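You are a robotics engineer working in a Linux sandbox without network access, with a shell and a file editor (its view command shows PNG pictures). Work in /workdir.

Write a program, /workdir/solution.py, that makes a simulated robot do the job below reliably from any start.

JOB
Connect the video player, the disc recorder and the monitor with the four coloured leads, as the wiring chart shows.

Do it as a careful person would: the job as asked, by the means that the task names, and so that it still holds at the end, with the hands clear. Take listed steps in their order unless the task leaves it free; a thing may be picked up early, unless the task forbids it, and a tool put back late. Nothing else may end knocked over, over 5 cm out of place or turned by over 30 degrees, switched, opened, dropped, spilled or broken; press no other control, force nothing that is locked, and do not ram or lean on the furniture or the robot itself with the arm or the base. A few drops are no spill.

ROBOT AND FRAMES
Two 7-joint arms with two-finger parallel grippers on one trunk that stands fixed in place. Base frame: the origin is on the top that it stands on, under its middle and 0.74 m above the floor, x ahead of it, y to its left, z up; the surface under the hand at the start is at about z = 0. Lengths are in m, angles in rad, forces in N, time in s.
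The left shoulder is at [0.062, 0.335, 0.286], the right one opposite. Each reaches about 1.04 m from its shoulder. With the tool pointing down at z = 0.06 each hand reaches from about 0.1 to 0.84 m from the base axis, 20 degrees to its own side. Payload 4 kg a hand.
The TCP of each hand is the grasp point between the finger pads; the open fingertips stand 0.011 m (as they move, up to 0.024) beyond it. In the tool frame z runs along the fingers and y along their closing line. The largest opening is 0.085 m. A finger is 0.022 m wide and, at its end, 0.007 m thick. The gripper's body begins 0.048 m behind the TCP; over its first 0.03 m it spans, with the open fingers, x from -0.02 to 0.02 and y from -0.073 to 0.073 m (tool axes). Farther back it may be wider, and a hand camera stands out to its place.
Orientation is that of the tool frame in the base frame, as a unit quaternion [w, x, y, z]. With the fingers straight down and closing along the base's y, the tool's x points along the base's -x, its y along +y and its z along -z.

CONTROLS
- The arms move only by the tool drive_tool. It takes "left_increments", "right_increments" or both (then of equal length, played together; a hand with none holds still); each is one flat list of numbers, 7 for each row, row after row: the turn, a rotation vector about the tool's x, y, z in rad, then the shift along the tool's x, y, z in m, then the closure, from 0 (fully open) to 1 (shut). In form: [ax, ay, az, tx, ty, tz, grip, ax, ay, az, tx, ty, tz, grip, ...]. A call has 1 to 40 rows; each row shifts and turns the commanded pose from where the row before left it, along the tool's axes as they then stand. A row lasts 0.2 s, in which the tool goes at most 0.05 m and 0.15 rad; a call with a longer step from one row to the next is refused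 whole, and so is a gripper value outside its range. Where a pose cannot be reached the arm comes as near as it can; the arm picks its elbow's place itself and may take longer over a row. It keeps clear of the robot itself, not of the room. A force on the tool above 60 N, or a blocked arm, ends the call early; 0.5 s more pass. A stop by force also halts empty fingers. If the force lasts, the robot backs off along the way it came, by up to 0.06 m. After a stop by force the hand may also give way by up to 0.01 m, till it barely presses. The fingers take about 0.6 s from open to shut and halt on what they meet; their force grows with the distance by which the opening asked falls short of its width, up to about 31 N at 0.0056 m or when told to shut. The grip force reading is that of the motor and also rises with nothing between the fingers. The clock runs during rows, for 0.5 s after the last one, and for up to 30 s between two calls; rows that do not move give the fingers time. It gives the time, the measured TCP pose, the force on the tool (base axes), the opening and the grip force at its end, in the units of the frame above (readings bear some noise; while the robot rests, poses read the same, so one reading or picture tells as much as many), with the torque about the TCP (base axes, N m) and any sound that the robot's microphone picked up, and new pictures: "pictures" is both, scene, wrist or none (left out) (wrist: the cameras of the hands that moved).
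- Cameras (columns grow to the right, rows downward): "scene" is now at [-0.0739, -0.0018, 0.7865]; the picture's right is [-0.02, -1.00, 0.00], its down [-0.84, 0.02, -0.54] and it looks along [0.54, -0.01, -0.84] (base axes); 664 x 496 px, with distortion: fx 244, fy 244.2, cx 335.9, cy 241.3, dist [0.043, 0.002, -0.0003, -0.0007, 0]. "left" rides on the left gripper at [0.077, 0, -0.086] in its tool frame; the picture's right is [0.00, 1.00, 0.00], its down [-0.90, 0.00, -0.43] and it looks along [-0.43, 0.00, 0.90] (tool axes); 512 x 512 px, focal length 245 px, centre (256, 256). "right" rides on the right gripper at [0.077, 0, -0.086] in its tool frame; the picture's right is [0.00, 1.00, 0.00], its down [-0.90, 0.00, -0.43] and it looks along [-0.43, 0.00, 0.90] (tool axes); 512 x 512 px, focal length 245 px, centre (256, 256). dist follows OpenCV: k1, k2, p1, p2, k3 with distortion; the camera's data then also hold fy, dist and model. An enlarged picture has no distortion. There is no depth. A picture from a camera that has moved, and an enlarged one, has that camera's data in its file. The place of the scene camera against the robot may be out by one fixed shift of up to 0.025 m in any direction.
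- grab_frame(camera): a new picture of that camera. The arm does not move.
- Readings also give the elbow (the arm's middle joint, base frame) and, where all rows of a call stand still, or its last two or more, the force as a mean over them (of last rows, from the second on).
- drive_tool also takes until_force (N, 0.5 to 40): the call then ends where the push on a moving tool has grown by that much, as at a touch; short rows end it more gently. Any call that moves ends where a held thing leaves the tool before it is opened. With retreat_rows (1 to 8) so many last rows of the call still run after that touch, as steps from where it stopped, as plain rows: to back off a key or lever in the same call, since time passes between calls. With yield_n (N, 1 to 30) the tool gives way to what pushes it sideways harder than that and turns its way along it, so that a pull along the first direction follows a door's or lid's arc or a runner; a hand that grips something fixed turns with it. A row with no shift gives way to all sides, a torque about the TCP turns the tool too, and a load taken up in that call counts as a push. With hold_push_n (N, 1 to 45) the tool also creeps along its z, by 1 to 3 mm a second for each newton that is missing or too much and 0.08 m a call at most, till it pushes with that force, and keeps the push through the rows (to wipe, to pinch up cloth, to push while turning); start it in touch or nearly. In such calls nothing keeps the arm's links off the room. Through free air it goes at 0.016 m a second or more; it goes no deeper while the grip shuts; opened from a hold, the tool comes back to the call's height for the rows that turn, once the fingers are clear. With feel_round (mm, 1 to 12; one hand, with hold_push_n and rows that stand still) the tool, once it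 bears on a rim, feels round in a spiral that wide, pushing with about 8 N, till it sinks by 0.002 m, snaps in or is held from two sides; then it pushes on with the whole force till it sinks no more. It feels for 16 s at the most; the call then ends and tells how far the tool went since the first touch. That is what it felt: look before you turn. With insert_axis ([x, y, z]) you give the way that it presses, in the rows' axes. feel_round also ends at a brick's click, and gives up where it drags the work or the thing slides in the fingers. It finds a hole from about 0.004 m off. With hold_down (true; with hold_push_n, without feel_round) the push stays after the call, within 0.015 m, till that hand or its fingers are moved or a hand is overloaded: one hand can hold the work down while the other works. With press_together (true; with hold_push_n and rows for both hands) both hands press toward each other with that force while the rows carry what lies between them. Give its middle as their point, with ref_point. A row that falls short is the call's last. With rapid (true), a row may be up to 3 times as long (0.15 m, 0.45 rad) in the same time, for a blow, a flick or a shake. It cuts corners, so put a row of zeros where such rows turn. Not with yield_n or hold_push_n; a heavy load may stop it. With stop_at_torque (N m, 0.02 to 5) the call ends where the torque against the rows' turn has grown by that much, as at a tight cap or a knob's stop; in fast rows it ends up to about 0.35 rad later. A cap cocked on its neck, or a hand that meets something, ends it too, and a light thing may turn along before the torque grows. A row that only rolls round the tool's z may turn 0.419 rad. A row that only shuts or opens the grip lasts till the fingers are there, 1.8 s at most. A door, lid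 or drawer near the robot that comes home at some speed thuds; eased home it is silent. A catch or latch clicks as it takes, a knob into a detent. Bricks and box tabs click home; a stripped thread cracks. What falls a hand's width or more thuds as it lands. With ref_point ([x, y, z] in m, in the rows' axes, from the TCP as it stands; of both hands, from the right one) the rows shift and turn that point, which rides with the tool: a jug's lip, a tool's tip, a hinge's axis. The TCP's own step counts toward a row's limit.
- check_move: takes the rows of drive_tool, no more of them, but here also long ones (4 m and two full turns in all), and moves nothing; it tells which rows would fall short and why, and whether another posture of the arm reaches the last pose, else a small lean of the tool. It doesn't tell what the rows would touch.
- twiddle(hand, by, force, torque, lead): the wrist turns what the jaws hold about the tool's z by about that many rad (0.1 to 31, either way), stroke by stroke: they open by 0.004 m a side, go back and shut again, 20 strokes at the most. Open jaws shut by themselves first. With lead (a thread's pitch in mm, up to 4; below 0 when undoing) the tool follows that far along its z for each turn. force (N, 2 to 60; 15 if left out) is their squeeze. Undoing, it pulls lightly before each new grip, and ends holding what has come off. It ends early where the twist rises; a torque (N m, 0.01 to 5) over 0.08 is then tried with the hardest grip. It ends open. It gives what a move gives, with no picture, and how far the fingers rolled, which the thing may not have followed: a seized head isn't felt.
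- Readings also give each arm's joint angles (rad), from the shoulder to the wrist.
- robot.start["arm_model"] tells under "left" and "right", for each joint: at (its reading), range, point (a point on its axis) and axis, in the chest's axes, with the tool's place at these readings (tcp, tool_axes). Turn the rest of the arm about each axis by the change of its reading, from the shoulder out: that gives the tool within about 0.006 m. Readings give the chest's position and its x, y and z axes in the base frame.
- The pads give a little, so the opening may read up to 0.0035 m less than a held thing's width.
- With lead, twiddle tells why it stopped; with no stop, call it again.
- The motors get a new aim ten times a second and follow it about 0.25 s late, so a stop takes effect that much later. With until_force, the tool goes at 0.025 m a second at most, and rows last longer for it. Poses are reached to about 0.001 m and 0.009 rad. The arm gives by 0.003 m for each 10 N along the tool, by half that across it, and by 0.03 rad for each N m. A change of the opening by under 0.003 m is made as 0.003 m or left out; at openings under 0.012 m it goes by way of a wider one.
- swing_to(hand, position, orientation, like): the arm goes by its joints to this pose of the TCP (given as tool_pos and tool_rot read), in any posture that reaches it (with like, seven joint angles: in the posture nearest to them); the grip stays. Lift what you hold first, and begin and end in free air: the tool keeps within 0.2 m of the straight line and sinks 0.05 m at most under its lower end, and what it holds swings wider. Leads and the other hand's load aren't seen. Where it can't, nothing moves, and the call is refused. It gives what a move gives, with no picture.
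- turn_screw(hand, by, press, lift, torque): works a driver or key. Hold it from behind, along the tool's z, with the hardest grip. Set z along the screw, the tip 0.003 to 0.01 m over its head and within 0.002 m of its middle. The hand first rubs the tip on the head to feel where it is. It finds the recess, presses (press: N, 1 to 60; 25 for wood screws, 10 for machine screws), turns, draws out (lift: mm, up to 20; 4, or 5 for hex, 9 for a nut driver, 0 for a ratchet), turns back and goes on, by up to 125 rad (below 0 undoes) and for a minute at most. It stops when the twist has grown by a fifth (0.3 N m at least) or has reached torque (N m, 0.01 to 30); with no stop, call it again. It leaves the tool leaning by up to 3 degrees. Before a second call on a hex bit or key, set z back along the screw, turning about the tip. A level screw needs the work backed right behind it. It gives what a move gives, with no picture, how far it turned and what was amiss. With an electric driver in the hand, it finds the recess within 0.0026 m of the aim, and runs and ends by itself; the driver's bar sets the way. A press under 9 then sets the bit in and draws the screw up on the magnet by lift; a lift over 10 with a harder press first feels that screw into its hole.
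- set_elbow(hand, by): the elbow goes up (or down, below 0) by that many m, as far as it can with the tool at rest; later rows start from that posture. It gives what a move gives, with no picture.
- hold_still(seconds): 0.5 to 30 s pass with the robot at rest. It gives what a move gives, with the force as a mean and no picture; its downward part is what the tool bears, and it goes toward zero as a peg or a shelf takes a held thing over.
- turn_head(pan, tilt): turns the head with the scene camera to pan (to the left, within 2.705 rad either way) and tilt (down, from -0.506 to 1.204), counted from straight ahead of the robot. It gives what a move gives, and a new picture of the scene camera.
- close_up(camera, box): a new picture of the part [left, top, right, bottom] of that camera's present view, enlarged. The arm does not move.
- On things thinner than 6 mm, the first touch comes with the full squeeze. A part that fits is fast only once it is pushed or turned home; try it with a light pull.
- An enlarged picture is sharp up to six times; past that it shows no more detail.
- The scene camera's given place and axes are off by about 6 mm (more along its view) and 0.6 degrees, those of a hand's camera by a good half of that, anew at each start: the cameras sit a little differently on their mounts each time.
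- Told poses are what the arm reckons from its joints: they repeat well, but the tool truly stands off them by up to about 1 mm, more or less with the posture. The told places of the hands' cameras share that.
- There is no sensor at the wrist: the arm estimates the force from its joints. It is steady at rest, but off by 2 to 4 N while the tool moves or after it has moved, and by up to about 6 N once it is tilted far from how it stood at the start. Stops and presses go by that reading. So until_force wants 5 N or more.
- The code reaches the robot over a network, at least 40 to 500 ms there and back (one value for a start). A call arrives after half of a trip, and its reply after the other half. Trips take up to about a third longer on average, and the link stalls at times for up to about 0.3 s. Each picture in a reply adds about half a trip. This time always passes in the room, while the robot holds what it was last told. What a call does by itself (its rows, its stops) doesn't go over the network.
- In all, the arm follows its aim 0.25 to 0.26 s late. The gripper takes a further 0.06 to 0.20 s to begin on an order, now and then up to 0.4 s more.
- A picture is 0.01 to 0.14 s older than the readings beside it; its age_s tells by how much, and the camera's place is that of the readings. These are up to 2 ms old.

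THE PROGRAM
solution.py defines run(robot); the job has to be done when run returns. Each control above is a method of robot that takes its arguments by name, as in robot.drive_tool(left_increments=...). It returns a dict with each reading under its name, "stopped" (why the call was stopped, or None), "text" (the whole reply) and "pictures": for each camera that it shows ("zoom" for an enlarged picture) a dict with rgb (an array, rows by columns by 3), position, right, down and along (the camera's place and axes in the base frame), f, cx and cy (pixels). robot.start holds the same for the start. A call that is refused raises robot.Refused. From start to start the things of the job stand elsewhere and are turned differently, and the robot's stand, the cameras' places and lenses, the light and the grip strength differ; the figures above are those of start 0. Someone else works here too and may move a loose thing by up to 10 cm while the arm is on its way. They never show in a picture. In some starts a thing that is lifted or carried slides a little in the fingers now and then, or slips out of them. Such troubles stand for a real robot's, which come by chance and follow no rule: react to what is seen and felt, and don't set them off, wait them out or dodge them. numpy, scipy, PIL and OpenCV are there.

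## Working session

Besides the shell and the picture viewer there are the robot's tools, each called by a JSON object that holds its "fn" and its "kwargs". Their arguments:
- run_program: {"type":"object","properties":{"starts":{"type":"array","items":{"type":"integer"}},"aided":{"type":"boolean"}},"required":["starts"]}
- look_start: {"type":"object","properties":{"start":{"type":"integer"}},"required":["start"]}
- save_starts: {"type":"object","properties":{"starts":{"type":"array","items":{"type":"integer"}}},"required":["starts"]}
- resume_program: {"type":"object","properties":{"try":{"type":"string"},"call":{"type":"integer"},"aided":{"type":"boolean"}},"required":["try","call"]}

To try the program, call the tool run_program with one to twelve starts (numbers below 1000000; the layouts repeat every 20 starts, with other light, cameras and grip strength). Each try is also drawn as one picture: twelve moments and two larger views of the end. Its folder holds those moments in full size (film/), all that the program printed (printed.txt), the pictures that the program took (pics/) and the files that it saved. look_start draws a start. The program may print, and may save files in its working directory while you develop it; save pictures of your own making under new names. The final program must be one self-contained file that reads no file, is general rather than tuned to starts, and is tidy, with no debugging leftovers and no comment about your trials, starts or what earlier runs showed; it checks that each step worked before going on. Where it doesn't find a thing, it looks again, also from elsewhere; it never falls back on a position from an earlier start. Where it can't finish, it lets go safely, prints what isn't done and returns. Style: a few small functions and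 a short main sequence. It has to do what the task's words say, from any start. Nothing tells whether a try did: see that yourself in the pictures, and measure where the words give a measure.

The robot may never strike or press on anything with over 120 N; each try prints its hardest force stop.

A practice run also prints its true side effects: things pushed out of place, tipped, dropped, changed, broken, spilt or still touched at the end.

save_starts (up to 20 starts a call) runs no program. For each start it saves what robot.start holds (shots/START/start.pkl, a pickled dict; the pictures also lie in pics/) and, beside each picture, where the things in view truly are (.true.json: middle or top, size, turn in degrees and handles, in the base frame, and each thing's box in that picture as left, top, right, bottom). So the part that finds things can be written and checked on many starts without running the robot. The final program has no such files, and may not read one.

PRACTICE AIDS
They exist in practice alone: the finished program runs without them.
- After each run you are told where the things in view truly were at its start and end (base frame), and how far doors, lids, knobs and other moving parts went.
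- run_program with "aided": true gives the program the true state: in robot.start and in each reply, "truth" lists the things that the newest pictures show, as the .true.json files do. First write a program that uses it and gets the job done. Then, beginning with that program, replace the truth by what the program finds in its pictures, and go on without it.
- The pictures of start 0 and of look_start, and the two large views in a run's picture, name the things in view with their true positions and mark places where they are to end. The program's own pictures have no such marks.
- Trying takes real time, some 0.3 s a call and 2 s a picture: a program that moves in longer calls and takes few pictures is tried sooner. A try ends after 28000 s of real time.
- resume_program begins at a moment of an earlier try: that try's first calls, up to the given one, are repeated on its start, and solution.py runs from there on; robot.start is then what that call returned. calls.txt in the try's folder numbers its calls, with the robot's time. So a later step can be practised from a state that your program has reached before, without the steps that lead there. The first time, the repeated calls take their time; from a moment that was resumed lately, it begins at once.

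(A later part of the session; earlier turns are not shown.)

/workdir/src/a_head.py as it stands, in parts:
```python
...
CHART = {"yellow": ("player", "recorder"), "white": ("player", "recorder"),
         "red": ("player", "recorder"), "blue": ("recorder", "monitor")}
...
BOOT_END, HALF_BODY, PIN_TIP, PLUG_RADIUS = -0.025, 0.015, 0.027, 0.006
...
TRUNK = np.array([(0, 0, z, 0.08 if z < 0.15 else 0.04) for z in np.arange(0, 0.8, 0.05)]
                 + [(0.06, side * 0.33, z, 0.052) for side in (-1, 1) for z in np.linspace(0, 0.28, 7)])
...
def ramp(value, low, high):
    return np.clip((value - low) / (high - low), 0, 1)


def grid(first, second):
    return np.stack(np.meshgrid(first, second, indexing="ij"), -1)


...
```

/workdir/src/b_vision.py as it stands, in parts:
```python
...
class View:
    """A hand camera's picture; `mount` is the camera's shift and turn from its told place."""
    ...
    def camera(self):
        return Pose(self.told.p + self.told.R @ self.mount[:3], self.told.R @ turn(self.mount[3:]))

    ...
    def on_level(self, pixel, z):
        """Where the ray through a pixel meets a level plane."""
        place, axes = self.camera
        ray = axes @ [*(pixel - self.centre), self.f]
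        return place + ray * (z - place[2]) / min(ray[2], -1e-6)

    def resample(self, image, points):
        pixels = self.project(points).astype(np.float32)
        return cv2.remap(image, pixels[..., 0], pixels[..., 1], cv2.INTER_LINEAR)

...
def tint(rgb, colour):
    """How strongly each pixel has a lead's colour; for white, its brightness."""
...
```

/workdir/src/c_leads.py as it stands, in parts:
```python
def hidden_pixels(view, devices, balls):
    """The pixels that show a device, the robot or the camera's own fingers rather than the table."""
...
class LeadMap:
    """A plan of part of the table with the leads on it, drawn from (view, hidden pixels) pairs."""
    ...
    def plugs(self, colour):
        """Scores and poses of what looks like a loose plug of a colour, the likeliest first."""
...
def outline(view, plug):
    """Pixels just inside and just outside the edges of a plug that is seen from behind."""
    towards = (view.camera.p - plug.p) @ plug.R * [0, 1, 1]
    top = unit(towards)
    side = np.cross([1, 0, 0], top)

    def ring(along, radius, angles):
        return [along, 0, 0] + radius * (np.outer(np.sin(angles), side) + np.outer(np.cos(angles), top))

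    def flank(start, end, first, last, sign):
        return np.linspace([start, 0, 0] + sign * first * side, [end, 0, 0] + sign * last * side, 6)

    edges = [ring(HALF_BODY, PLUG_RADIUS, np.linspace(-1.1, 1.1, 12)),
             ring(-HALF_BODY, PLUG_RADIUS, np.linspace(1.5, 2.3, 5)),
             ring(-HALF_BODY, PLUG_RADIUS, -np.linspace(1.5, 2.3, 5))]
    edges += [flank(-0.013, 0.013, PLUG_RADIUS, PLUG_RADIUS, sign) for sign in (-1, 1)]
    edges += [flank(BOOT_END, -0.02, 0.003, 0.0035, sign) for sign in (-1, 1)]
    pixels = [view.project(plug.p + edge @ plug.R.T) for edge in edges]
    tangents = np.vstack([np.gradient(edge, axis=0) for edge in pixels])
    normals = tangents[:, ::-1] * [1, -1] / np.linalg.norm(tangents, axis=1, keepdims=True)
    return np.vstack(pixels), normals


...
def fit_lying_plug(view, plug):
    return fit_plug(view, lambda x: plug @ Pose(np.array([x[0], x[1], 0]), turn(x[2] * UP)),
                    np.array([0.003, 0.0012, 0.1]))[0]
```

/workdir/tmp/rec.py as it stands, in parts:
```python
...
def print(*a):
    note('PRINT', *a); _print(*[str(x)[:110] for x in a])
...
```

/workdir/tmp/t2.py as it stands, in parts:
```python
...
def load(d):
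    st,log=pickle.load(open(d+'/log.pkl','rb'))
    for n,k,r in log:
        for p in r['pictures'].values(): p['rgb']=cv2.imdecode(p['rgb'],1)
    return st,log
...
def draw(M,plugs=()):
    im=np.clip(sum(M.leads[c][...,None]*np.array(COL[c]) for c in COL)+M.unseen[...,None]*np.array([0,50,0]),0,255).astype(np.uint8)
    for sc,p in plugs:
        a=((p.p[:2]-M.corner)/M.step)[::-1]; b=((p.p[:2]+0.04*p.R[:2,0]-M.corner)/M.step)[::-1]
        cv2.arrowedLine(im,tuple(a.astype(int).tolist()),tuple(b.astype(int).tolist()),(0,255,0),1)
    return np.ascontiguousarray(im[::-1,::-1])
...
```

View /workdir/tmp/m0.png

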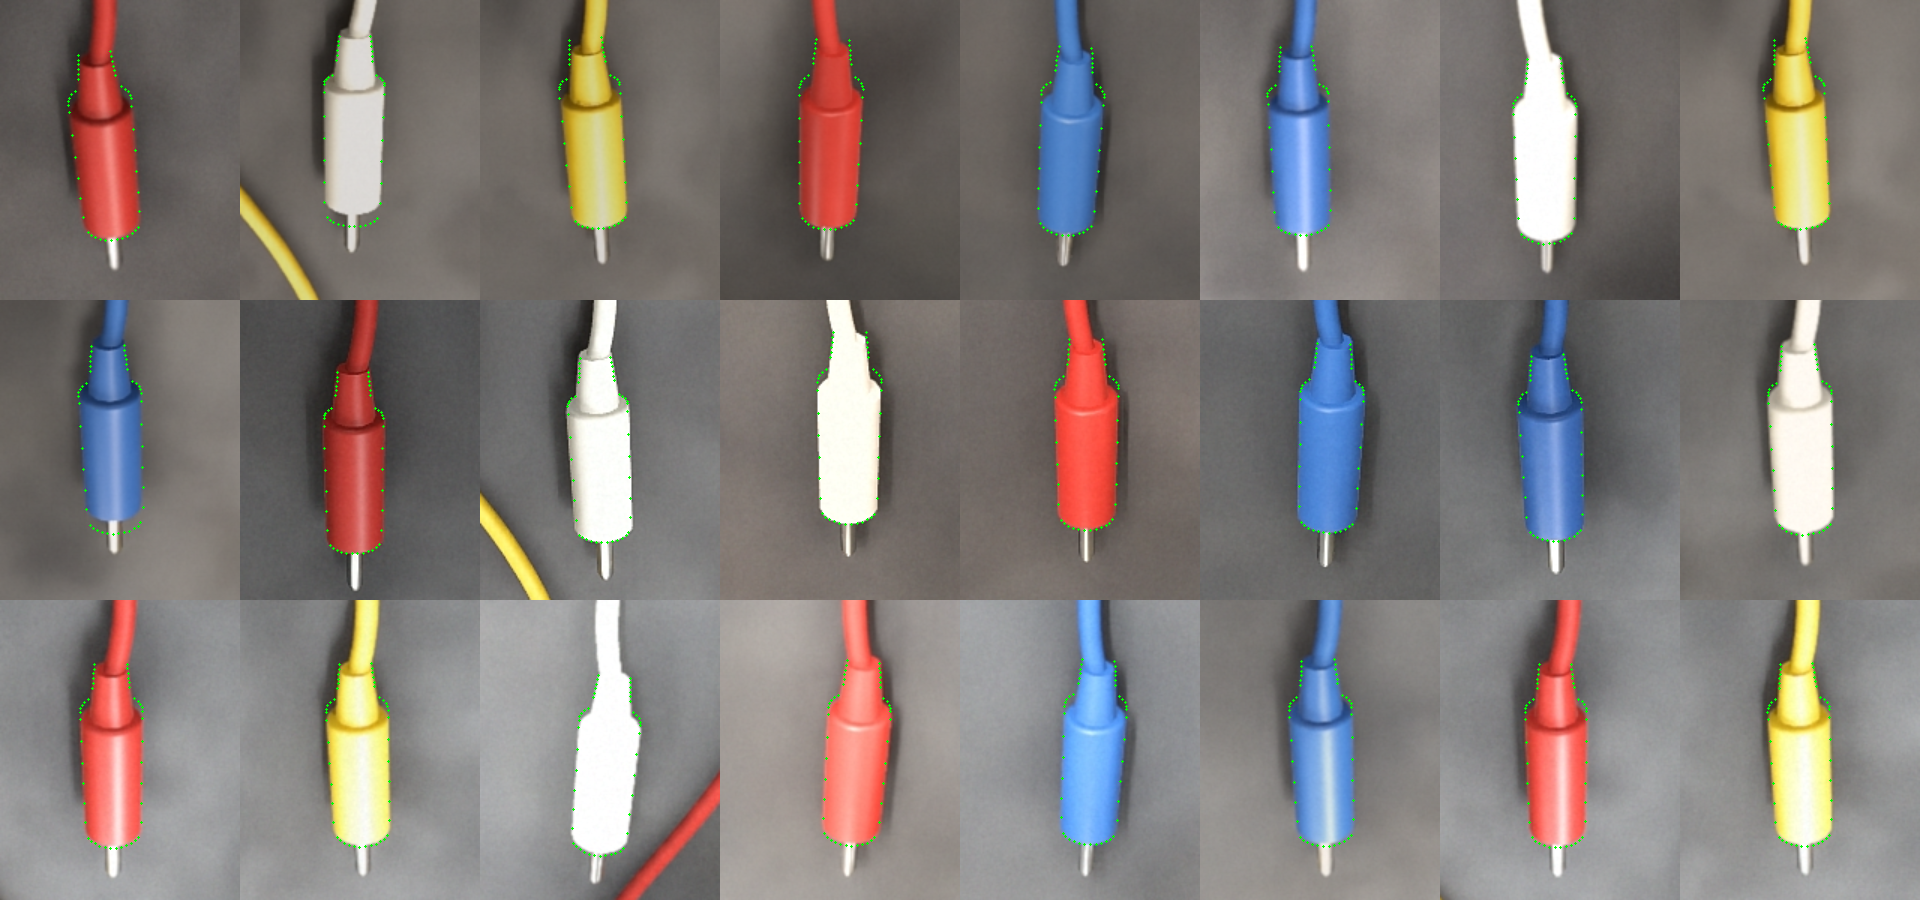

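```bash
cd /workdir; cat > tmp/t4.py <<'E'
import sys; sys.path.insert(0,'tmp')
from t2 import *
# average the plug's picture in a frame anchored on its front rim
acc=[]
for f in sorted(glob.glob('runs/010_start*/pics/*zoom.json')):
    j=json.load(open(f))
    if j['f']>800: continue
    j['rgb']=cv2.imread(f[:-4]+'png')[...,::-1]
    v=View(j,'left',np.zeros(6)); p=v.on_level(np.array([256,256.]),0.006)
    M=LeadMap([(v,hidden_pixels(v,{},TRUNK))],p,(0.07,0.07),0.0005)
    P=[(s,pl,c) for c in CHART for s,pl in M.plugs(c) if np.linalg.norm(pl.p-p)<0.025]
    s,pl,c=P[0]
    if c=='white': continue
    q=fit_lying_plug(v,pl)
    cam=(v.camera.p-q.p)@q.R; 
    xs=np.arange(-0.04,0.04,0.0001); ys=np.arange(-0.01,0.01,0.0001)
    pts=q.p+np.insert(grid(xs,ys),2,0,-1)@q.R.T
    im=v.resample(v.rgb,pts); t=ramp(tint(im,c),0.1,0.35); w=t.sum(1)*0.1
    front=xs[np.where((w>5)&(xs>0))[0].max()]
    rear=xs[np.where(w>10.5)[0].min()]
    lum=im.mean(-1); d=np.abs(lum[:,90:110].mean(1)-0.5*(lum[:,50:60].mean(1)+lum[:,140:150].mean(1)))
    tip=xs[np.where((d>25)&(xs<0.033))[0].max()]
    el=np.degrees(np.arctan2(cam[2],-cam[0]))
    print(c,'elev %.0f front %.1f rear %.1f tip %.1f  width %.1f'%(el,front*1e3,rear*1e3,tip*1e3,w[(xs>-0.005)&(xs<0.01)].mean()), 'boot',[round(float(w[np.argmin(abs(xs-x))]),1) for x in (-0.03,-0.027,-0.025,-0.023,-0.021,-0.019,-0.017,-0.015)])
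E
python tmp/t4.py | head -14; python - <<'E'
import cv2,numpy as np,glob,json
fs=[f[:-4]+'png' for f in sorted(glob.glob('/workdir/runs/010_start[27]/pics/*zoom.json')) if json.load(open(f))['f']>800]
ims=[cv2.imread(f)[:, 128:384] for f in fs]
cv2.imwrite('/workdir/tmp/m0.png',np.vstack([np.hstack(ims[i:i+8]) for i in range(0,24,8)]))
E
```

```text
red elev 54 front 19.4 rear -14.8 tip 28.7  width 12.9 boot [4.8, 5.0, 5.6, 6.9, 7.4, 7.9, 8.4, 10.3]
yellow elev 60 front 18.0 rear -13.4 tip 28.7  width 10.6 boot [4.8, 4.8, 4.8, 6.3, 7.1, 7.6, 8.1, 8.6]
red elev 54 front 19.6 rear -14.5 tip 28.9  width 12.6 boot [4.5, 4.5, 4.7, 6.5, 6.9, 7.4, 7.8, 9.5]
blue elev 54 front 19.6 rear -14.5 tip 29.0  width 12.5 boot [4.5, 4.6, 4.8, 6.5, 7.1, 7.6, 8.1, 9.7]
blue elev 60 front 18.6 rear -14.3 tip 29.2  width 12.6 boot [4.6, 4.6, 4.8, 6.5, 7.1, 7.6, 8.1, 9.2]
yellow elev 60 front 17.9 rear -13.5 tip 28.8  width 10.4 boot [4.7, 4.8, 4.8, 6.3, 7.1, 7.6, 8.1, 8.5]
blue elev 54 front 16.1 rear -16.7 tip 25.6  width 12.2 boot [4.4, 5.0, 6.3, 6.8, 7.3, 7.8, 10.2, 11.8]
red elev 58 front 19.1 rear -16.5 tip 29.9  width 13.1 boot [5.0, 6.0, 7.2, 7.6, 8.2, 8.7, 9.6, 12.6]
red elev 54 front 19.7 rear -15.1 tip 29.1  width 12.7 boot [4.7, 4.8, 5.6, 6.9, 7.3, 7.8, 8.4, 10.7]
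blue elev 54 front 19.8 rear -16.8 tip 29.9  width 13.1 boot [4.9, 5.9, 7.1, 7.5, 8.0, 8.5, 10.2, 12.8]
blue elev 54 front 19.5 rear -16.8 tip 29.7  width 13.1 boot [4.7, 5.7, 6.7, 7.2, 7.8, 8.2, 10.1, 12.6]
red elev 53 front 18.9 rear -15.0 tip 29.0  width 11.0 boot [4.8, 4.9, 6.1, 6.9, 7.4, 7.9, 8.3, 10.6]
yellow elev 53 front 16.9 rear -13.8 tip 28.7  width 7.8 boot [4.7, 4.9, 6.1, 7.1, 6.3, 6.7, 7.0, 9.1]
red elev 53 front 18.9 rear -15.9 tip 29.2  width 12.2 boot [4.8, 5.1, 6.9, 7.4, 7.2, 7.6, 8.5, 11.5]Traceback (most recent call last):
  File "/workdir/tmp/t4.py", line 20, in <module>
    rear=xs[np.where(w>10.5)[0].min()]
            ~~~~~~~~~~~~~~~~~~~~~~~^^
    return umr_minimum(a, axis, None, out, keepdims, initial, where)
ValueError: zero-size array to reduction operation minimum which has no identity
```

View /workdir/tmp/m0.png

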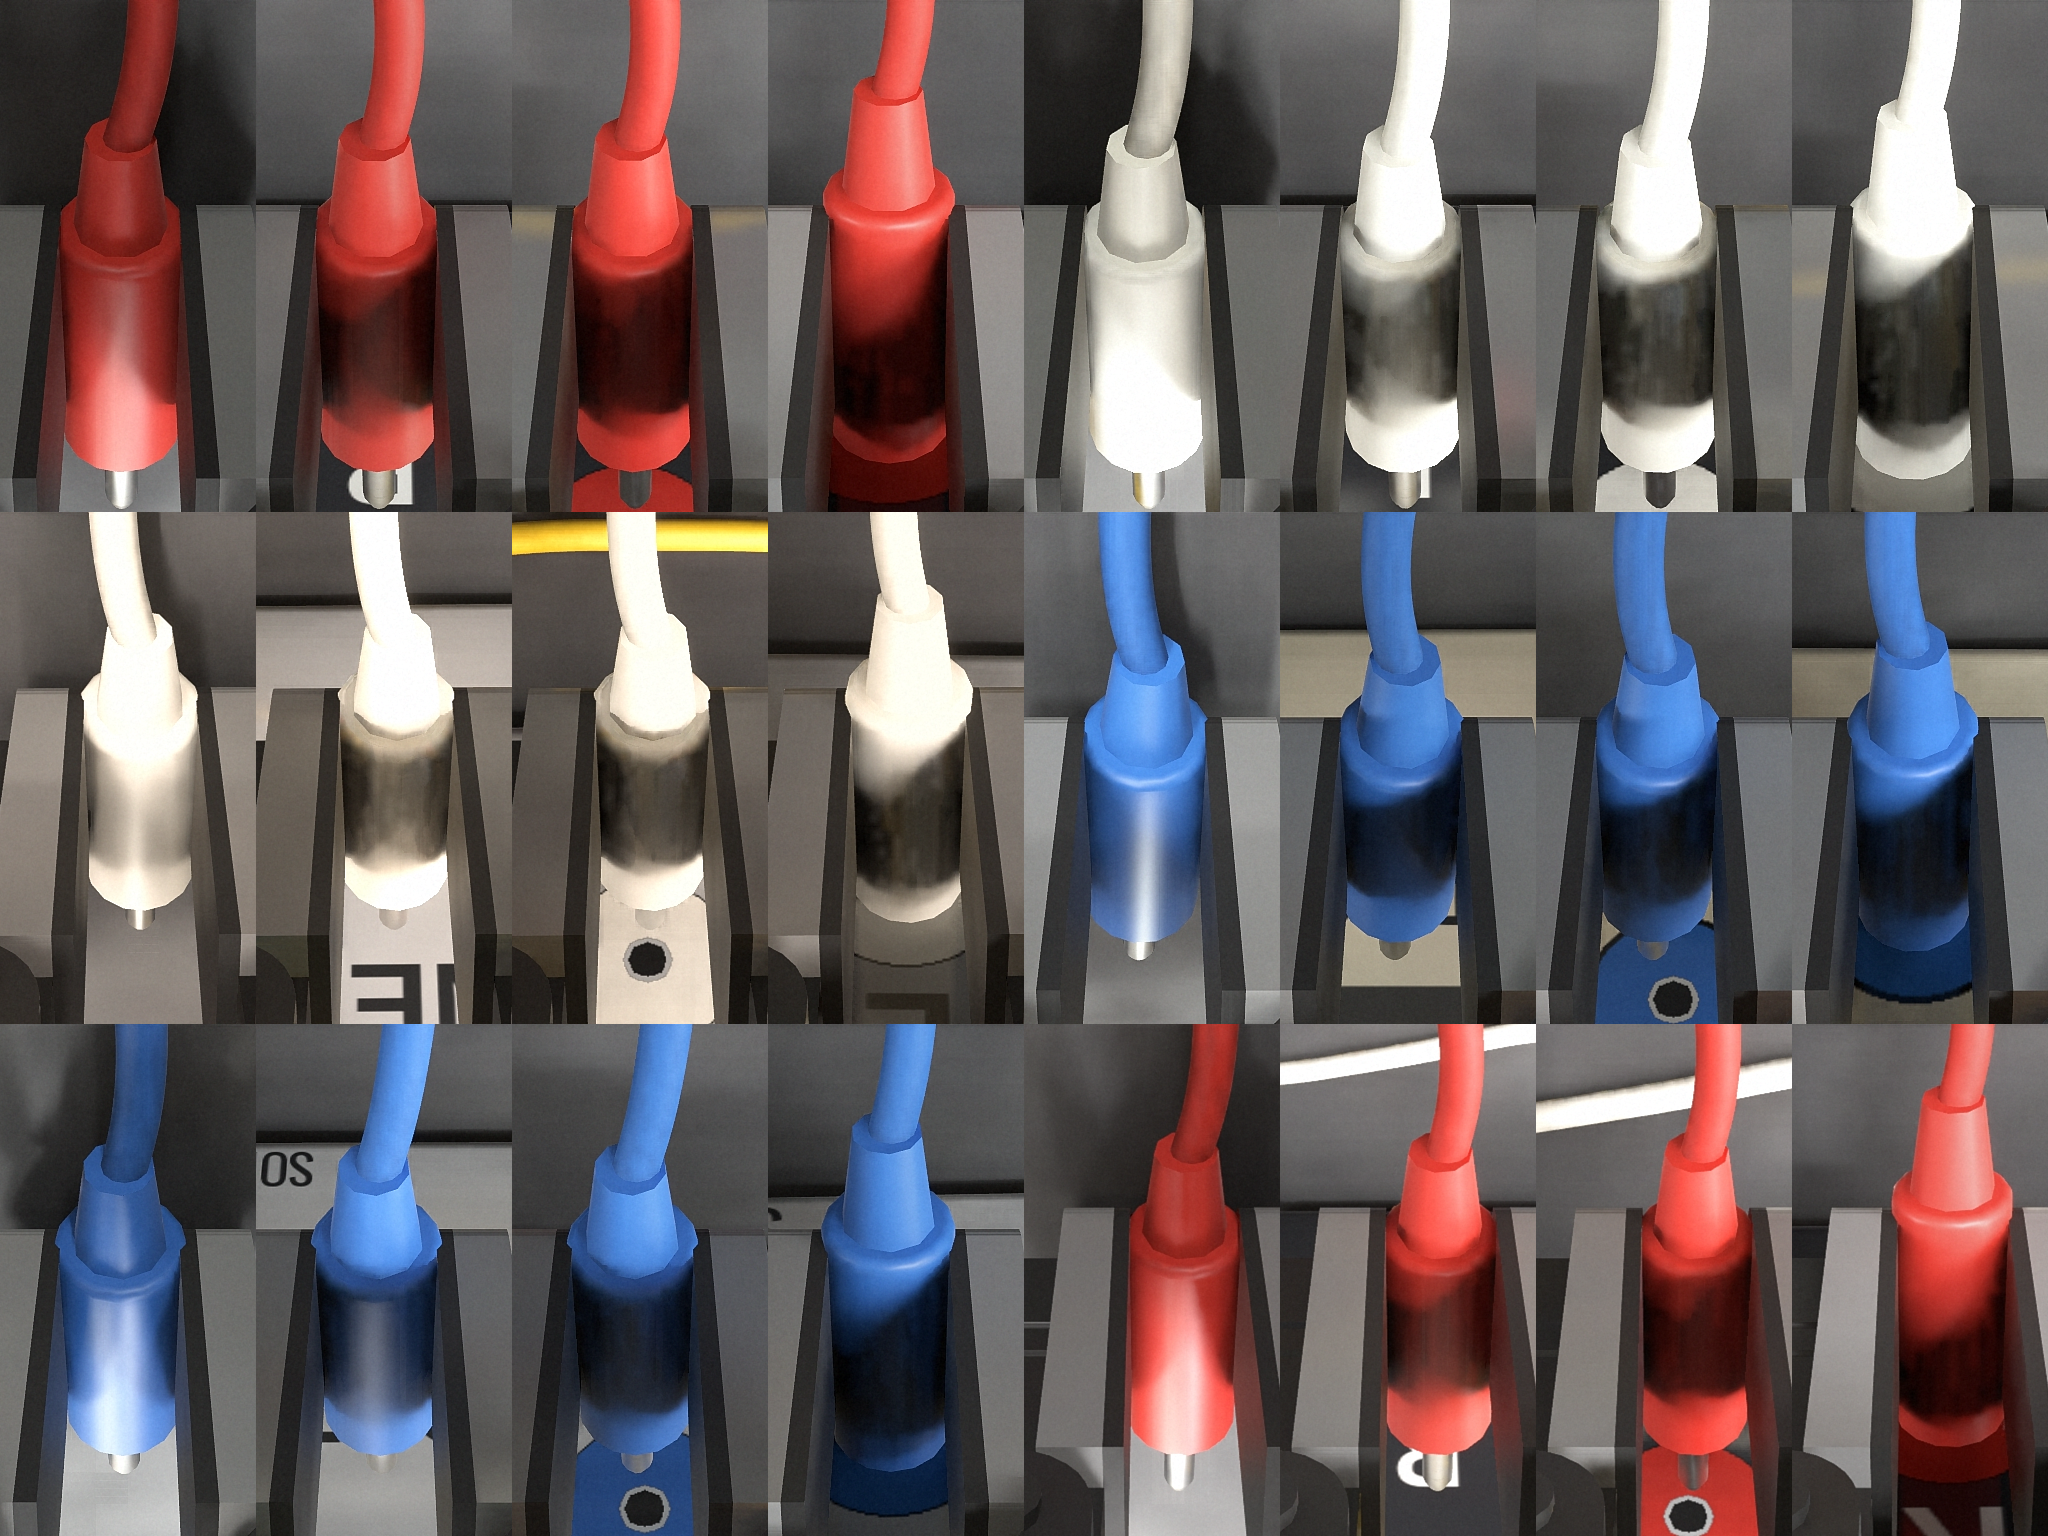

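```bash
cd /workdir; python - <<'E'
s=open('src/c_leads.py').read()
s=s.replace('''             ring(-HALF_BODY, PLUG_RADIUS, np.linspace(1.5, 2.3, 5)),
             ring(-HALF_BODY, PLUG_RADIUS, -np.linspace(1.5, 2.3, 5))]
    edges += [flank(-0.013, 0.013, PLUG_RADIUS, PLUG_RADIUS, sign) for sign in (-1, 1)]
    edges += [flank(BOOT_END, -0.02, 0.003, 0.0035, sign) for sign in (-1, 1)]
''','''             ring(-0.0132, PLUG_RADIUS, np.linspace(1.5, 2.3, 4)),
             ring(-0.0132, PLUG_RADIUS, -np.linspace(1.5, 2.3, 4))]
    edges += [flank(-0.011, 0.013, PLUG_RADIUS, PLUG_RADIUS, sign) for sign in (-1, 1)]
    edges += [flank(-0.0235, -0.019, 0.0033, 0.0039, sign) for sign in (-1, 1)]
''')
open('src/c_leads.py','w').write(s)
E
cat > tmp/t5.py <<'E'
import sys; sys.path.insert(0,'tmp')
from t2 import *
ims=[]
for f in ('runs/010_start7/pics/132_zoom','runs/010_start7/pics/071_zoom','runs/010_start7/pics/087_zoom'):
    j=json.load(open(f+'.json')); j['rgb']=cv2.imread(f+'.png')[...,::-1]
    v=View(j,'left',np.zeros(6)); p=v.on_level(np.array([256,256.]),0.006)
    M=LeadMap([(v,hidden_pixels(v,{},TRUNK))],p,(0.07,0.07),0.0005)
    ims+=[cv2.resize(j['rgb'][...,::-1],(280,280)),draw(M)[:280,:280]]
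cv2.imwrite('tmp/m0.png',np.hstack(ims))
E
python tmp/t5.py
```

```text
(no output)
```

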